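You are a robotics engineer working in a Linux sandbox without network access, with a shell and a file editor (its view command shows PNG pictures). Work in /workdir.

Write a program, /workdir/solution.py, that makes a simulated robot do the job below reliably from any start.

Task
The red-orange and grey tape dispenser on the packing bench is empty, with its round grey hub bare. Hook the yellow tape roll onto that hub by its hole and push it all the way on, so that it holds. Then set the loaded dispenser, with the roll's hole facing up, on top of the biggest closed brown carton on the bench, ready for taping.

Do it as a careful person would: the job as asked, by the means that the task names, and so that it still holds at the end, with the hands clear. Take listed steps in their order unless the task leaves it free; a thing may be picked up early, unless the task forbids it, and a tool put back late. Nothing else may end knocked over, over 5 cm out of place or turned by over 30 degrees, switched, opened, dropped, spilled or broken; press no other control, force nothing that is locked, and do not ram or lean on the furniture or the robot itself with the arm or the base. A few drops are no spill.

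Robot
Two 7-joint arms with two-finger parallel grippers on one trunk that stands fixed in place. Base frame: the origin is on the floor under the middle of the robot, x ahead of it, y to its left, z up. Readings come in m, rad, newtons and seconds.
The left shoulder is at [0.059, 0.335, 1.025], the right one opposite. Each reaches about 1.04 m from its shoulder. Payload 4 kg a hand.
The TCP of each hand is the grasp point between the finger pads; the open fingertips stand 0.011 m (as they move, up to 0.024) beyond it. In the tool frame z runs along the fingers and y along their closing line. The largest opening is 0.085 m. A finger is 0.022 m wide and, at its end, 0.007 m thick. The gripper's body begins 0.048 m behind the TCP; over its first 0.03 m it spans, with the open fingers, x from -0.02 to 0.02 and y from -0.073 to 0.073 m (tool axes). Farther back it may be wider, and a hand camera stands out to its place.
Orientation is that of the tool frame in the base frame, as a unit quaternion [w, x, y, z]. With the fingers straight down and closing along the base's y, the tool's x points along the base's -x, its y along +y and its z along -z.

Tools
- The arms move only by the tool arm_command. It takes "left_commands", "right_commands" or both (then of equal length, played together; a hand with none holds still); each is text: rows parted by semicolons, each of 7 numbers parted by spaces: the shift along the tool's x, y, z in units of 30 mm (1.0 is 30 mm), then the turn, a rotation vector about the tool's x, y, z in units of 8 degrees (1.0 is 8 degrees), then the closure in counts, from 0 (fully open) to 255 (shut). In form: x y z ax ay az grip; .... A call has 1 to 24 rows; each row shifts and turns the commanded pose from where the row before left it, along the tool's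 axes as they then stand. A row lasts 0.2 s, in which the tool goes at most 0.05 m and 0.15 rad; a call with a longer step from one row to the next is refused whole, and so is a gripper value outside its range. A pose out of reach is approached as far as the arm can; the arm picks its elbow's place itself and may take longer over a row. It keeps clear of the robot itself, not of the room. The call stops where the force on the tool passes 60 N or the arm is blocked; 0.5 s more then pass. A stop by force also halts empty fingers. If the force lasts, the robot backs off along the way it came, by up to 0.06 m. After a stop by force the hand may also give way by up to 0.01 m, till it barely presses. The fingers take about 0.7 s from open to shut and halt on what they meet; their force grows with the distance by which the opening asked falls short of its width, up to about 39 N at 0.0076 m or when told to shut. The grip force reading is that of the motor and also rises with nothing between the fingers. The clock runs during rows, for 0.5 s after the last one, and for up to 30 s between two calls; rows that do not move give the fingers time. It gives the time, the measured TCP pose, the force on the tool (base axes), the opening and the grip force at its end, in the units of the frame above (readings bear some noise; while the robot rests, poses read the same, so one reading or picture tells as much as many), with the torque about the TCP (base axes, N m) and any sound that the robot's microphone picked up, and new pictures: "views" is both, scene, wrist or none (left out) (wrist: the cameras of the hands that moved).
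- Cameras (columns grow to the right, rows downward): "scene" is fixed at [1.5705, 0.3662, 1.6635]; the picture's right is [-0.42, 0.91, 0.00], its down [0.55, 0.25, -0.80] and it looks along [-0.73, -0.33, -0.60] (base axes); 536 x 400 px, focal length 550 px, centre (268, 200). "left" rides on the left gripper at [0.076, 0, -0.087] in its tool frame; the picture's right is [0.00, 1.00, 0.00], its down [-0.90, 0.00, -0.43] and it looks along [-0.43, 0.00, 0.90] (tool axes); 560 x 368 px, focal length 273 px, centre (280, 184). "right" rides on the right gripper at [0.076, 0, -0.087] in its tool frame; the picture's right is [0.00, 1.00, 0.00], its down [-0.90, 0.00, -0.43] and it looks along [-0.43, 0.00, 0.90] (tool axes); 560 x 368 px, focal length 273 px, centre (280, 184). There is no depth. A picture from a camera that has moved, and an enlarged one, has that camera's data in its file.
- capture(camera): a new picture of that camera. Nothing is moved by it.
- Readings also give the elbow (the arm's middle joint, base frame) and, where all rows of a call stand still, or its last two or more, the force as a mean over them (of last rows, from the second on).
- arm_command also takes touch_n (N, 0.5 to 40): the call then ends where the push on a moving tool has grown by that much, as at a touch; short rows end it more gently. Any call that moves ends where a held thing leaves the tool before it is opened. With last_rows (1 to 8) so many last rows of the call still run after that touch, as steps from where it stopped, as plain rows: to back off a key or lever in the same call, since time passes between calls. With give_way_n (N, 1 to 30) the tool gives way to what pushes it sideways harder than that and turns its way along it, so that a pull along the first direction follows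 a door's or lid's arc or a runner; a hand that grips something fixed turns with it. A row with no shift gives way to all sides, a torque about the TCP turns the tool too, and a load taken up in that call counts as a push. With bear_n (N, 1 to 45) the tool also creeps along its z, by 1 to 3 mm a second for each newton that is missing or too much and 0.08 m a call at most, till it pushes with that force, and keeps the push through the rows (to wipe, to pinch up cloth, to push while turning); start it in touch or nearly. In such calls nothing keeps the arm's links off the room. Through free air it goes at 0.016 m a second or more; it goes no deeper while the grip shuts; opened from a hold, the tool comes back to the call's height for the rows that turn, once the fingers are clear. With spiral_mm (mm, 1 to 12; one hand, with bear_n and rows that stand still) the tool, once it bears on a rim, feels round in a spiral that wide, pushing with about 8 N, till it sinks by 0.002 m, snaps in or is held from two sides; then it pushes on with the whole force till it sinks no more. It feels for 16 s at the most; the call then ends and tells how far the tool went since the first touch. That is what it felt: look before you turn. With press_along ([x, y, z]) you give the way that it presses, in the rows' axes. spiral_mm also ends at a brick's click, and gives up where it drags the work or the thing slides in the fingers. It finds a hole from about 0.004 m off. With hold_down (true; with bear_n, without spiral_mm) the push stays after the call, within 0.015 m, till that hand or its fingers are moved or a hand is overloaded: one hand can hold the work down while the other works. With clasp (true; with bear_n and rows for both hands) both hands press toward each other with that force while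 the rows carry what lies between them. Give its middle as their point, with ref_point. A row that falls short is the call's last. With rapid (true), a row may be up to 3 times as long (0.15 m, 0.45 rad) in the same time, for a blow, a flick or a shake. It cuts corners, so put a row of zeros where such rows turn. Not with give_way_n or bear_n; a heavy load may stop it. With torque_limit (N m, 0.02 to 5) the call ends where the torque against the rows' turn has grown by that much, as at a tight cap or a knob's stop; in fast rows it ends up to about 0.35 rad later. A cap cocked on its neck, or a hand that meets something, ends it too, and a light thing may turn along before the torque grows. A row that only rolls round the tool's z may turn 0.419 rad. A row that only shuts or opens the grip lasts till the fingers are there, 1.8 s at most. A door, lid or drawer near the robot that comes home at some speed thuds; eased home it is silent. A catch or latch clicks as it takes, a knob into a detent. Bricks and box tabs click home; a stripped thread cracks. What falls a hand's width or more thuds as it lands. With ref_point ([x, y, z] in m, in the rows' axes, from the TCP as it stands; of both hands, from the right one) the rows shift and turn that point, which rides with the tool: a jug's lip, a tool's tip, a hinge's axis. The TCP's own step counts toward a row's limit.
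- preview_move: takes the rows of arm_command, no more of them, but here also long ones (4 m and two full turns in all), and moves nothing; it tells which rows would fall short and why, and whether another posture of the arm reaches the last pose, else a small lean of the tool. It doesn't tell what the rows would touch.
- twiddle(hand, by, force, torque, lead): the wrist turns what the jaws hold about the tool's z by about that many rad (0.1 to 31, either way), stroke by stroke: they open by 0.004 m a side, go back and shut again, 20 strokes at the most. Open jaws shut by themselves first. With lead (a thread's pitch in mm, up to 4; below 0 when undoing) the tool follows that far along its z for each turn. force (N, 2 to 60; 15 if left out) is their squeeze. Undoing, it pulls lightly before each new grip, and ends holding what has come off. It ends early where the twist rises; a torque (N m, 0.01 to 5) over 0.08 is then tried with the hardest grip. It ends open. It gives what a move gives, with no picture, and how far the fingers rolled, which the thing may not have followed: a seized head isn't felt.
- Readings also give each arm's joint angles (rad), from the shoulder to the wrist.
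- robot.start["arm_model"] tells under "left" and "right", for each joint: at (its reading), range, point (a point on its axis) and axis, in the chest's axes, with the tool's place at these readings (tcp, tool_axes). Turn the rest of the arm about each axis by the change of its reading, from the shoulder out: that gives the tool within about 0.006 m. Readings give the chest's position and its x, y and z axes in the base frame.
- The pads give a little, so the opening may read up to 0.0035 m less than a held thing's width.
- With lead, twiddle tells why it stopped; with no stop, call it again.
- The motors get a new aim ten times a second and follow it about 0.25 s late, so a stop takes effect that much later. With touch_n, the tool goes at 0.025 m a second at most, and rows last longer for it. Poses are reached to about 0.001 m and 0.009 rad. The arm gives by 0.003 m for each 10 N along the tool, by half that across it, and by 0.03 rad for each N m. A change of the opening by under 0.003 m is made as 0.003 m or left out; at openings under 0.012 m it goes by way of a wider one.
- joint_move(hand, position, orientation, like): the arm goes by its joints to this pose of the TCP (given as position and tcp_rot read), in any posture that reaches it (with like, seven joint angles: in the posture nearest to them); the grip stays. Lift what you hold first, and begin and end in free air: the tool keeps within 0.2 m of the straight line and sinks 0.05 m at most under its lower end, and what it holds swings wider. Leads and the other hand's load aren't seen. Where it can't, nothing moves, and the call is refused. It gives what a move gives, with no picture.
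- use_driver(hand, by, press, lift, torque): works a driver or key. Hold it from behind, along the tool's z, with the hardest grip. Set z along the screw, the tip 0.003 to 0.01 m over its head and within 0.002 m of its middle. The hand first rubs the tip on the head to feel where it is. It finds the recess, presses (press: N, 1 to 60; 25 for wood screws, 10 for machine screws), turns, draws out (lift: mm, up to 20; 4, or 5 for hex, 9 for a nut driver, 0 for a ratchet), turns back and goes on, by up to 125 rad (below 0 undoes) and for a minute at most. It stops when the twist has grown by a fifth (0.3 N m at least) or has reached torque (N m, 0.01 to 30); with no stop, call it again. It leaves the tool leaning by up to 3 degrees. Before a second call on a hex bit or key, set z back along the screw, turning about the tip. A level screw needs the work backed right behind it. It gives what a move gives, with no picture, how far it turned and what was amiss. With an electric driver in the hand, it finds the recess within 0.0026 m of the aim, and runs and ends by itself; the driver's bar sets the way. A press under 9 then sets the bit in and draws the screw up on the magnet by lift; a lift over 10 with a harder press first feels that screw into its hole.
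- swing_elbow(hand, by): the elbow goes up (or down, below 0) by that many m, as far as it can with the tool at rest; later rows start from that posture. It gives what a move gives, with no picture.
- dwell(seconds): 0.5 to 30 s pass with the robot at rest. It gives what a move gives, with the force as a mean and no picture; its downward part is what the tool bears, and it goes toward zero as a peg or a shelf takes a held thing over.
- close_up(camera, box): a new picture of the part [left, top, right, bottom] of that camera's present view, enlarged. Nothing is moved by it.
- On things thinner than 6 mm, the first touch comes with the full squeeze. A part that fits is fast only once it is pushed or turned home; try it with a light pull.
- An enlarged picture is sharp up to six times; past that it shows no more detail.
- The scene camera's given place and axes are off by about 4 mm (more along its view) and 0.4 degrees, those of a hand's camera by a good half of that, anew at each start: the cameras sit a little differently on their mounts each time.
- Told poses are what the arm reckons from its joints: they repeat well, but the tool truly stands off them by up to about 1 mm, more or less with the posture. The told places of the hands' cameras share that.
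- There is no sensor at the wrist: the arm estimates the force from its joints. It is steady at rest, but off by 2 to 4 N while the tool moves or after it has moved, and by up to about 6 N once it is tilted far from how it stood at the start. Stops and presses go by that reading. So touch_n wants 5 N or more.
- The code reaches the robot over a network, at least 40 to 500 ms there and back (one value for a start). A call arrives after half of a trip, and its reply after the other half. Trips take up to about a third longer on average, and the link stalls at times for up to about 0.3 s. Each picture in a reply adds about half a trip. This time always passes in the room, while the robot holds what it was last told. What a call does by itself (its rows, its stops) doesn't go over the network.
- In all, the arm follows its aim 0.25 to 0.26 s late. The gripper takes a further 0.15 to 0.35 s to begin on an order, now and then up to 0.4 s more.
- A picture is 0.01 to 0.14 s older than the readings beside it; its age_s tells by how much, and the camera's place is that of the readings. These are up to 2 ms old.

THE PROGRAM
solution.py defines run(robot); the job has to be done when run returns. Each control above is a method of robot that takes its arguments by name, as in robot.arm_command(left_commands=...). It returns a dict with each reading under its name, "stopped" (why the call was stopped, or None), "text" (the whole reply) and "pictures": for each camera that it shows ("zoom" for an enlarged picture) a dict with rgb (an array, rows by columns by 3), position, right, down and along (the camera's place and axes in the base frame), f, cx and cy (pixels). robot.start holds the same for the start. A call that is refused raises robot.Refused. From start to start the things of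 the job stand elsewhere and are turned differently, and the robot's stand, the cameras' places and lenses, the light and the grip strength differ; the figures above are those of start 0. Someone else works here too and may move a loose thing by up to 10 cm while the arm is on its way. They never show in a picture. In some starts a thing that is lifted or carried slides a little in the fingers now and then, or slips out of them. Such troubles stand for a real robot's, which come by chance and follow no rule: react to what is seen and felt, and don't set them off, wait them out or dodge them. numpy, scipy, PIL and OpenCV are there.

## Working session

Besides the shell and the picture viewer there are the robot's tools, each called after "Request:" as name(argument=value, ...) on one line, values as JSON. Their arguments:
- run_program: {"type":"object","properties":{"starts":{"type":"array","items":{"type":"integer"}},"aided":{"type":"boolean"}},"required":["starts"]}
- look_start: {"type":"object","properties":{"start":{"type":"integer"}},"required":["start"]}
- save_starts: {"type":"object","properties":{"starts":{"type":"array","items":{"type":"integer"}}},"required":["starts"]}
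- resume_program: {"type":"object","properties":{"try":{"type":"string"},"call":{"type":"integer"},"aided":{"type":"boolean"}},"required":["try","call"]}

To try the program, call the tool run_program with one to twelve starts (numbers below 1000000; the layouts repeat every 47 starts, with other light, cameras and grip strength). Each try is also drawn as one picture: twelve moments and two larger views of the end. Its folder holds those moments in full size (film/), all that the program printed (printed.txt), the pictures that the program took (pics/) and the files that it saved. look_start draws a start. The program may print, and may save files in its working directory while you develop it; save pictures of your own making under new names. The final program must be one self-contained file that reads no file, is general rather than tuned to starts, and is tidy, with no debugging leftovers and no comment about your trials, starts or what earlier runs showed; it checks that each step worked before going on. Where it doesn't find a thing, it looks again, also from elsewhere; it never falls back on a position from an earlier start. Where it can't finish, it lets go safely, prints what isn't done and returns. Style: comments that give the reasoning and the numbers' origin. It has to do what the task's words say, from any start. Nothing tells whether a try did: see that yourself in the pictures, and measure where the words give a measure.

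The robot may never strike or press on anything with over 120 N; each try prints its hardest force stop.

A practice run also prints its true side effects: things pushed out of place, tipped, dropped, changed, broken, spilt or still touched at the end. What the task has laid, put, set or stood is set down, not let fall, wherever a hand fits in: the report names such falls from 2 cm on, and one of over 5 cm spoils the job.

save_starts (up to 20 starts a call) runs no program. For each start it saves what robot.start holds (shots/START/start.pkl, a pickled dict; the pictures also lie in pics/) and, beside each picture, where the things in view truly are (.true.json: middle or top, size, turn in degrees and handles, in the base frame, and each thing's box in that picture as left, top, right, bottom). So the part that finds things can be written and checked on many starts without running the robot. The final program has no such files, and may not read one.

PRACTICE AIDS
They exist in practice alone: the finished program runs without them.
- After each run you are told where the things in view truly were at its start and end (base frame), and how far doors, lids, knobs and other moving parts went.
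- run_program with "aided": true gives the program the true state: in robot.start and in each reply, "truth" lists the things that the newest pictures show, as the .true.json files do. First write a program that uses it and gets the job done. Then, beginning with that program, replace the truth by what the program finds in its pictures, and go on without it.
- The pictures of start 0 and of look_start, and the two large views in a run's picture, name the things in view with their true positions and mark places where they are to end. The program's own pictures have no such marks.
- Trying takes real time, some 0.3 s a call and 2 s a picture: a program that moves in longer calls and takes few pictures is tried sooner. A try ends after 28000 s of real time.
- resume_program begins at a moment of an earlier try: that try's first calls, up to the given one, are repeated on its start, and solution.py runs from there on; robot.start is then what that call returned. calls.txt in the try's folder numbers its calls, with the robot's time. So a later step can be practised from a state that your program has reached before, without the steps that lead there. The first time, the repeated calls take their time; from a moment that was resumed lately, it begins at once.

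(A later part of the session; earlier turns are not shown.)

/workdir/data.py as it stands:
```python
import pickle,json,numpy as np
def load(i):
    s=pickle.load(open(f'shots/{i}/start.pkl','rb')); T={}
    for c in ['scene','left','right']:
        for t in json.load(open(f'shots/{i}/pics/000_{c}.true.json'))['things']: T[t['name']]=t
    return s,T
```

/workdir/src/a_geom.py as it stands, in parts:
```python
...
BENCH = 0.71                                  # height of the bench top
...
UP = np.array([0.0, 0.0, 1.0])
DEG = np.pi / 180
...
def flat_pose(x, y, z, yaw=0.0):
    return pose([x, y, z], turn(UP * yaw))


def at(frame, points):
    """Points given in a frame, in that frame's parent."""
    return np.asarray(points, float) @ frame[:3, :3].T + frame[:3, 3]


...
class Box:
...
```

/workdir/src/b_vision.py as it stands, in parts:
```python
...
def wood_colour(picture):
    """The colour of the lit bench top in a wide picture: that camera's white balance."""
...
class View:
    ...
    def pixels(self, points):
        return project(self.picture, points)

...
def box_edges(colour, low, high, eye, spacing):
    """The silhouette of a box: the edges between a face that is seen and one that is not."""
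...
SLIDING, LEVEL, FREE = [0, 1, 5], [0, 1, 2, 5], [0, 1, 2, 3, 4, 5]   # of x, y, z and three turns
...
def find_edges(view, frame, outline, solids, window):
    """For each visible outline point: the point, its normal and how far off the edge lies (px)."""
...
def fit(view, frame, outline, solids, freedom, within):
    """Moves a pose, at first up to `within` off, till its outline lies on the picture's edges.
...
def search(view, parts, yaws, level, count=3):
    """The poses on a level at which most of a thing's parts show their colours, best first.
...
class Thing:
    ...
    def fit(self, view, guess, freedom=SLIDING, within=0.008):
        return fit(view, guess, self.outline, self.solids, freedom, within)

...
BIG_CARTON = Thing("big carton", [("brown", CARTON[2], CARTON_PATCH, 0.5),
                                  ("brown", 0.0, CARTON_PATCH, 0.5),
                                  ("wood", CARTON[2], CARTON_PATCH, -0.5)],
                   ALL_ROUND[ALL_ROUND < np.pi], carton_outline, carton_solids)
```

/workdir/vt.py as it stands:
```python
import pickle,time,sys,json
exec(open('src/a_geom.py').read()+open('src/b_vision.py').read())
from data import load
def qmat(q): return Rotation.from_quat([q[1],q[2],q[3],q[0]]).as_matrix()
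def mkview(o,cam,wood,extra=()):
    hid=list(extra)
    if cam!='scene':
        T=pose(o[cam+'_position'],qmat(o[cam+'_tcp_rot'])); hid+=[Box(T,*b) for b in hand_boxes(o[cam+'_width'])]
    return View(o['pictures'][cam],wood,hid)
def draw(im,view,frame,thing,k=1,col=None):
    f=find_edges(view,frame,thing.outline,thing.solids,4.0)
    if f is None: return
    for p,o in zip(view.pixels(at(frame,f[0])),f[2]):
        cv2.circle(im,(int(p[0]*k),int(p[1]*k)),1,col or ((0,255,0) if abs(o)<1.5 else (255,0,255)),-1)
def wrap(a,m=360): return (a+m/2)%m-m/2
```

View /workdir/v/a.png

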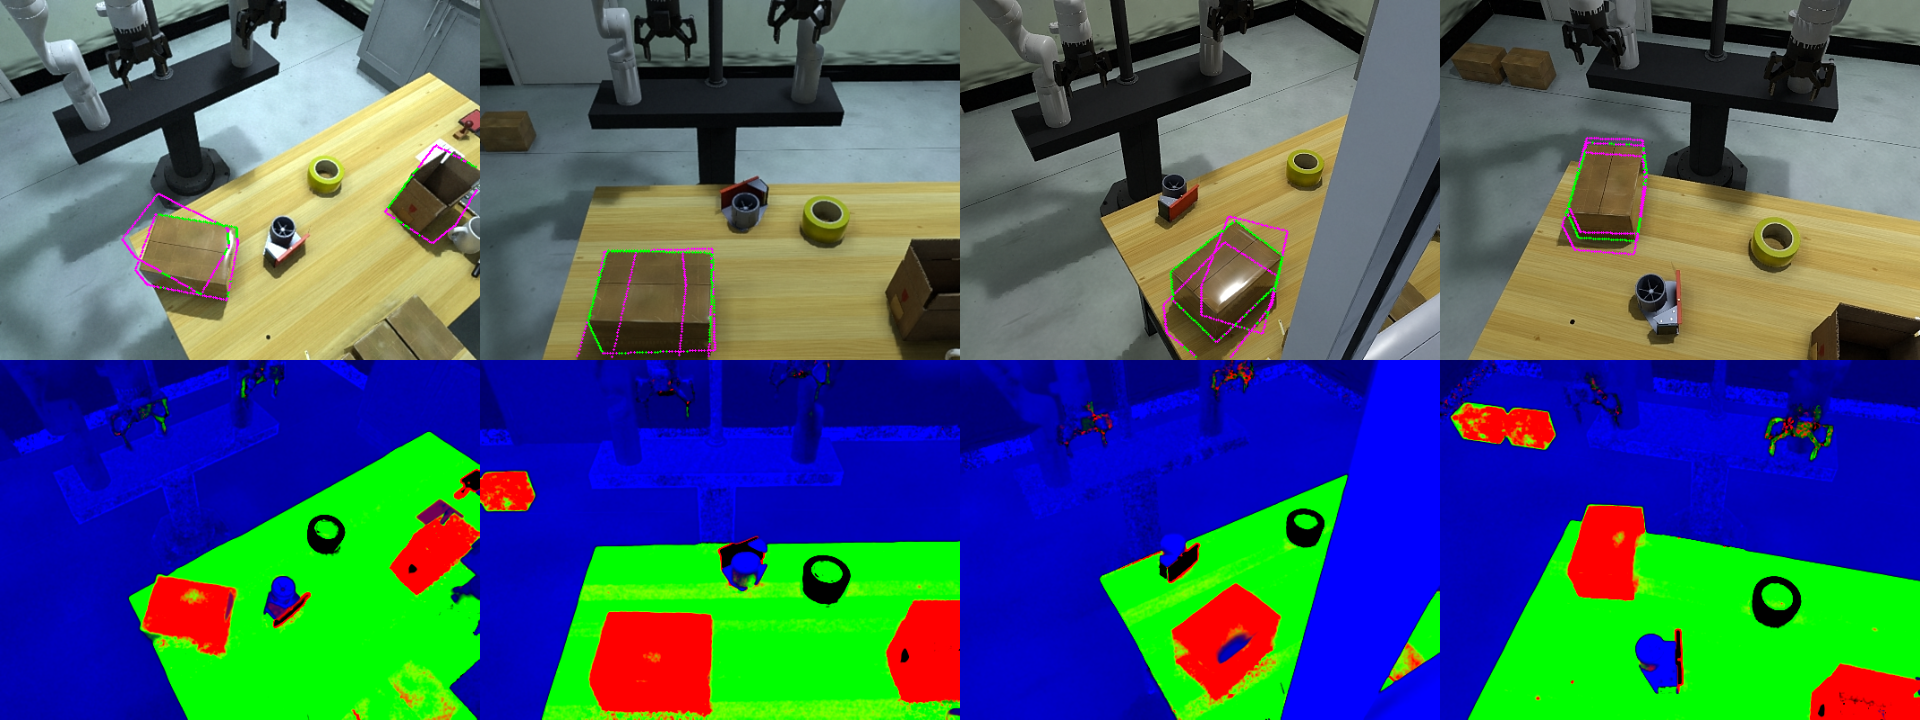

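```bash
cd /workdir; cat > t2.py <<'E'
exec(open('vt.py').read())
ims=[]
for i in [3,7,1]:
    s,T=load(i); v=mkview(s,'scene',wood_colour(s['pictures']['scene']))
    im=cv2.resize(v.picture['rgb'],None,fx=4,fy=4,interpolation=cv2.INTER_CUBIC)
    for g in search(v,BIG_CARTON.parts,BIG_CARTON.yaws,BENCH)[:1]:
        F,q=BIG_CARTON.fit(v,g,within=0.015); draw(im,v,F,BIG_CARTON,4); print(q,np.round(find_edges(v,F,carton_outline,carton_solids,4)[2],1))
        F2,q=BIG_CARTON.fit(v,g,LEVEL,within=0.015); print(q,F2[:3,3],T['big carton']['centre'])
    u,w=(v.pixels(at(F,UP*0.06))*4).astype(int)
    im=cv2.copyMakeBorder(im,320,320,320,320,0)
    ims.append(im[w:w+640,u:u+640])
cv2.imwrite('v/a.png',np.hstack(ims)[...,::-1])
E
python3 t2.py
```

```text
0.3176470588235294 [ nan  nan  nan  1.9  2.  -2.   0.9  1.7  1.4  1.8  1.9  nan  nan  1.9
  2.4  nan  nan  nan  nan  nan  nan  nan  nan  2.   1.6  1.8  2.1  1.6
  1.9  1.5  2.   2.5  1.9  2.3  1.5  1.8  2.7  nan  nan -0.1 -0.  -0.3
  0.5  0.1  0.2  0.1 -0.  -0.3  0.1  0.1  0.3  0.1  0.4  0.4  0.1  0.3
  0.1  0.2  0.4  0.4  0.5  0.2 -0.1  0.1 -0.  -0.3  0.  -0.1  0.2  0.
  0.4  0.1 -0.1 -0.1 -0.2  0.4  nan  1.2  0.7  1.3  1.8  3.5  3.5  3.5
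  0.   3.4  3.   3.5  3.   3.5  2.4  3.   3.3  3.5  3.2  3.5  3.5  3.4
  2.9  2.8  2.7  4.   nan  4.   3.3  3.2  2.9  2.8  3.   3.   3.   2.9
  2.7  2.6  2.6  2.6  2.7  2.2  2.2  2.3  2.4  2.4  2.5  2.3  2.4  2.5
  1.9  1.8  nan  nan  nan  nan  nan  nan  nan  nan  nan  nan  nan  nan
  nan  nan  nan  nan  nan  nan  nan  nan  nan  4.   4.   4.   4.   3.8
  3.5  3.   3.   2.8  2.5  0.1 -0.1 -0.1 -0.1 -0.1 -0.2 -0.2 -0.1 -0.1
 -0.   0.5]
0.5823529411764706 [ 0.73934935 -0.28122136  0.68686834] [0.74, -0.286, 0.775]
0.4470588235294118 [ nan  3.5  nan  nan  nan  0.5  0.2  0.1  nan  nan  nan  1.1  0.9  1.
  0.9  nan  nan  0.2  0.1  0.   nan  0.4  nan  nan  nan  nan  nan -3.
 -1.   nan -1.8  nan  nan  nan  nan  nan -3.   nan  3.9 -0.1 -0.   0.
  0.1  0.1  0.2  0.4  0.5  0.6  0.6  0.7  0.9  1.   1.1  1.4  2.   2.
  2.1  2.3  2.4  2.5  2.5  2.6  2.7  2.9  3.   3.   3.1  3.2  3.5  4.
  4.   4.   4.   4.   4.   nan  0.3 -0.7 -0.9 -0.9 -0.8 -0.6 -0.5 -0.1
 -0.2  0.3  0.2  0.4  0.6  0.9  1.1  1.4  1.6  1.6  1.6  2.   2.3  2.6
  2.2  2.5  2.7  2.5  1.7  1.6  1.5  1.   0.9  0.6  0.1  0.   2.1  1.9
  1.8  1.7  1.7  1.7  1.6  1.6  1.5  0.6  0.  -0.   0.2  0.1  0.1  0.5
  nan  nan  nan  1.1  0.7  0.9  0.8  0.7  0.8  0.9  0.8  0.5  0.4  0.3
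  0.4  0.3  0.3  0.3  0.1  0.1  0.3  0.5  0.6  3.8  4.   4.   4.   4.
  4.   4.   4.   4.   4.   4.   4.   4.   4.   4.   4.   4.   4.   4.
  2.1  1.7]
0.8176470588235294 [ 0.91452436 -0.13802111  0.69184301] [0.921, -0.134, 0.775]
0.6647058823529411 [ nan  1.6  1.5  1.6  1.3  1.4  1.1  1.   1.   0.9  0.7  0.9  0.5  0.5
  0.6  0.5  0.6  0.5  0.8  0.5  0.2  0.5  0.3  0.1  0.3  0.  -0.   0.3
 -0.  -0.3  0.  -0.1 -0.4 -0.  -0.2 -0.4 -0.1 -0.2  2.7  nan  nan -0.
  nan  nan  0.1 -0.   nan  nan  nan  nan  nan  nan  nan  nan  nan  nan
  nan  nan  nan  nan  nan  nan  nan  nan  0.5  0.6  0.7  0.5  1.   0.9
  1.4  1.3  2.3  2.5  2.7  2.   0.3  0.5  0.5  0.6  0.5  0.9 -0.  -0.8
  0.1  0.3  0.3  0.3  0.1  0.3  0.2  0.4  0.6  0.4 -0.2 -0.2 -0.1 -0.2
  0.1 -0.8 -0.5  nan  2.8  2.   1.3  2.1  2.   1.7  1.6  1.6  1.7  1.5
  1.2  1.2  1.3  1.5  1.7  1.9  1.7  1.6  1.4  1.4  2.1  2.1  2.   1.9
  1.6  1.9  0.5  0.5  0.5  0.4  1.   0.7  0.5  0.5  0.3  0.1  0.   0.1
  0.4  0.5  0.3  2.1  1.9  1.1  0.5  0.3  nan -0.  -0.  -0.2 -0.  -0.1
  0.5  0.7  0.5  0.2  0.4  0.2  0.   0.4  0.3  0.6  0.6  0.2  0.2 -3.
 -2.5 -1. ]
0.8352941176470589 [ 0.66569172 -0.18154873  0.69429754] [0.68, -0.18, 0.775]
```

View /workdir/v/a.png

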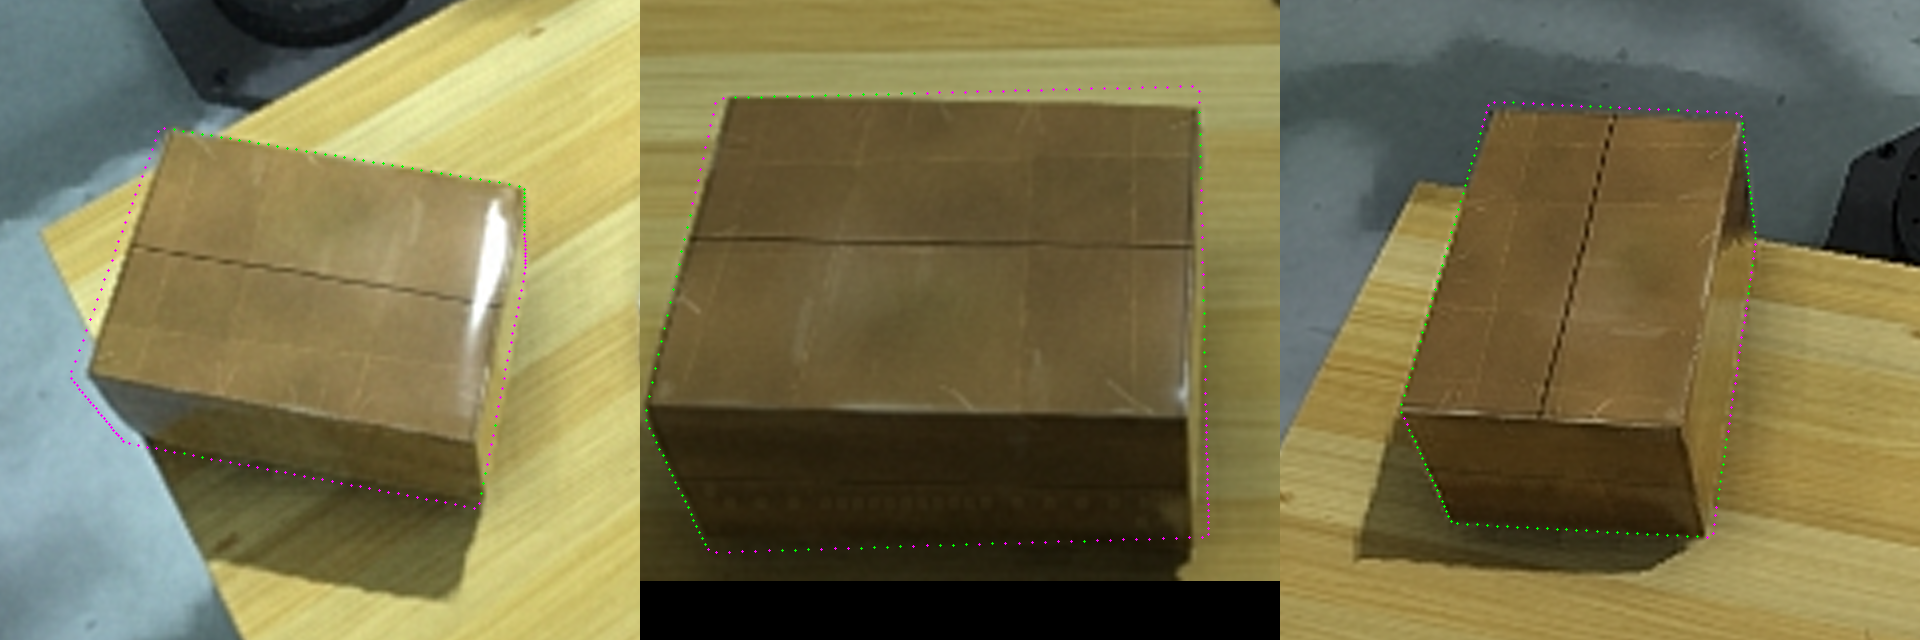

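```bash
cd /workdir; cat > t2.py <<'E'
exec(open('vt.py').read())
V=[]
for i in range(0,47,2):
    s,T=load(i); t=T['big carton']
    for cam in ['scene','right']:
        v=mkview(s,cam,wood_colour(s['pictures'][cam])); V.append((cam,v,flat_pose(*t['centre'][:2],BENCH,t['yaw']*DEG)))
for d in [(0.23,0.16,0.13),(0.226,0.156,0.128),(0.224,0.156,0.126),(0.224,0.154,0.128),(0.222,0.152,0.126),(0.226,0.152,0.128),(0.222,0.156,0.128),(0.226,0.156,0.124),(0.22,0.15,0.13)]:
    d=np.array(d); out=lambda eye: box_edges('brown',d*[-.5,-.5,0],d*[.5,.5,1],eye,0.006)
    sol=lambda f:[Box(f,d*[-.5,-.5,0],d*[.5,.5,1])]
    r={'scene':[],'right':[]}
    for cam,v,F in V:
        G,q=fit(v,F,out,sol,SLIDING,0.015); r[cam].append(q)
    print(d,[ (np.round(np.mean(x),3),np.round(np.min(x),2)) for x in r.values()])
E
python3 t2.py
```

```text
[0.23 0.16 0.13] [(np.float64(0.683), np.float64(0.5)), (np.float64(0.651), np.float64(0.24))]
[0.226 0.156 0.128] [(np.float64(0.817), np.float64(0.67)), (np.float64(0.777), np.float64(0.23))]
[0.224 0.156 0.126] [(np.float64(0.779), np.float64(0.54)), (np.float64(0.72), np.float64(0.22))]
[0.224 0.154 0.128] [(np.float64(0.784), np.float64(0.55)), (np.float64(0.734), np.float64(0.23))]
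[0.222 0.152 0.126] [(np.float64(0.629), np.float64(0.46)), (np.float64(0.576), np.float64(0.21))]
[0.226 0.152 0.128] [(np.float64(0.736), np.float64(0.57)), (np.float64(0.689), np.float64(0.19))]
[0.222 0.156 0.128] [(np.float64(0.77), np.float64(0.51)), (np.float64(0.723), np.float64(0.23))]
[0.226 0.156 0.124] [(np.float64(0.767), np.float64(0.59)), (np.float64(0.69), np.float64(0.22))]
[0.22 0.15 0.13] [(np.float64(0.632), np.float64(0.47)), (np.float64(0.618), np.float64(0.23))]
```

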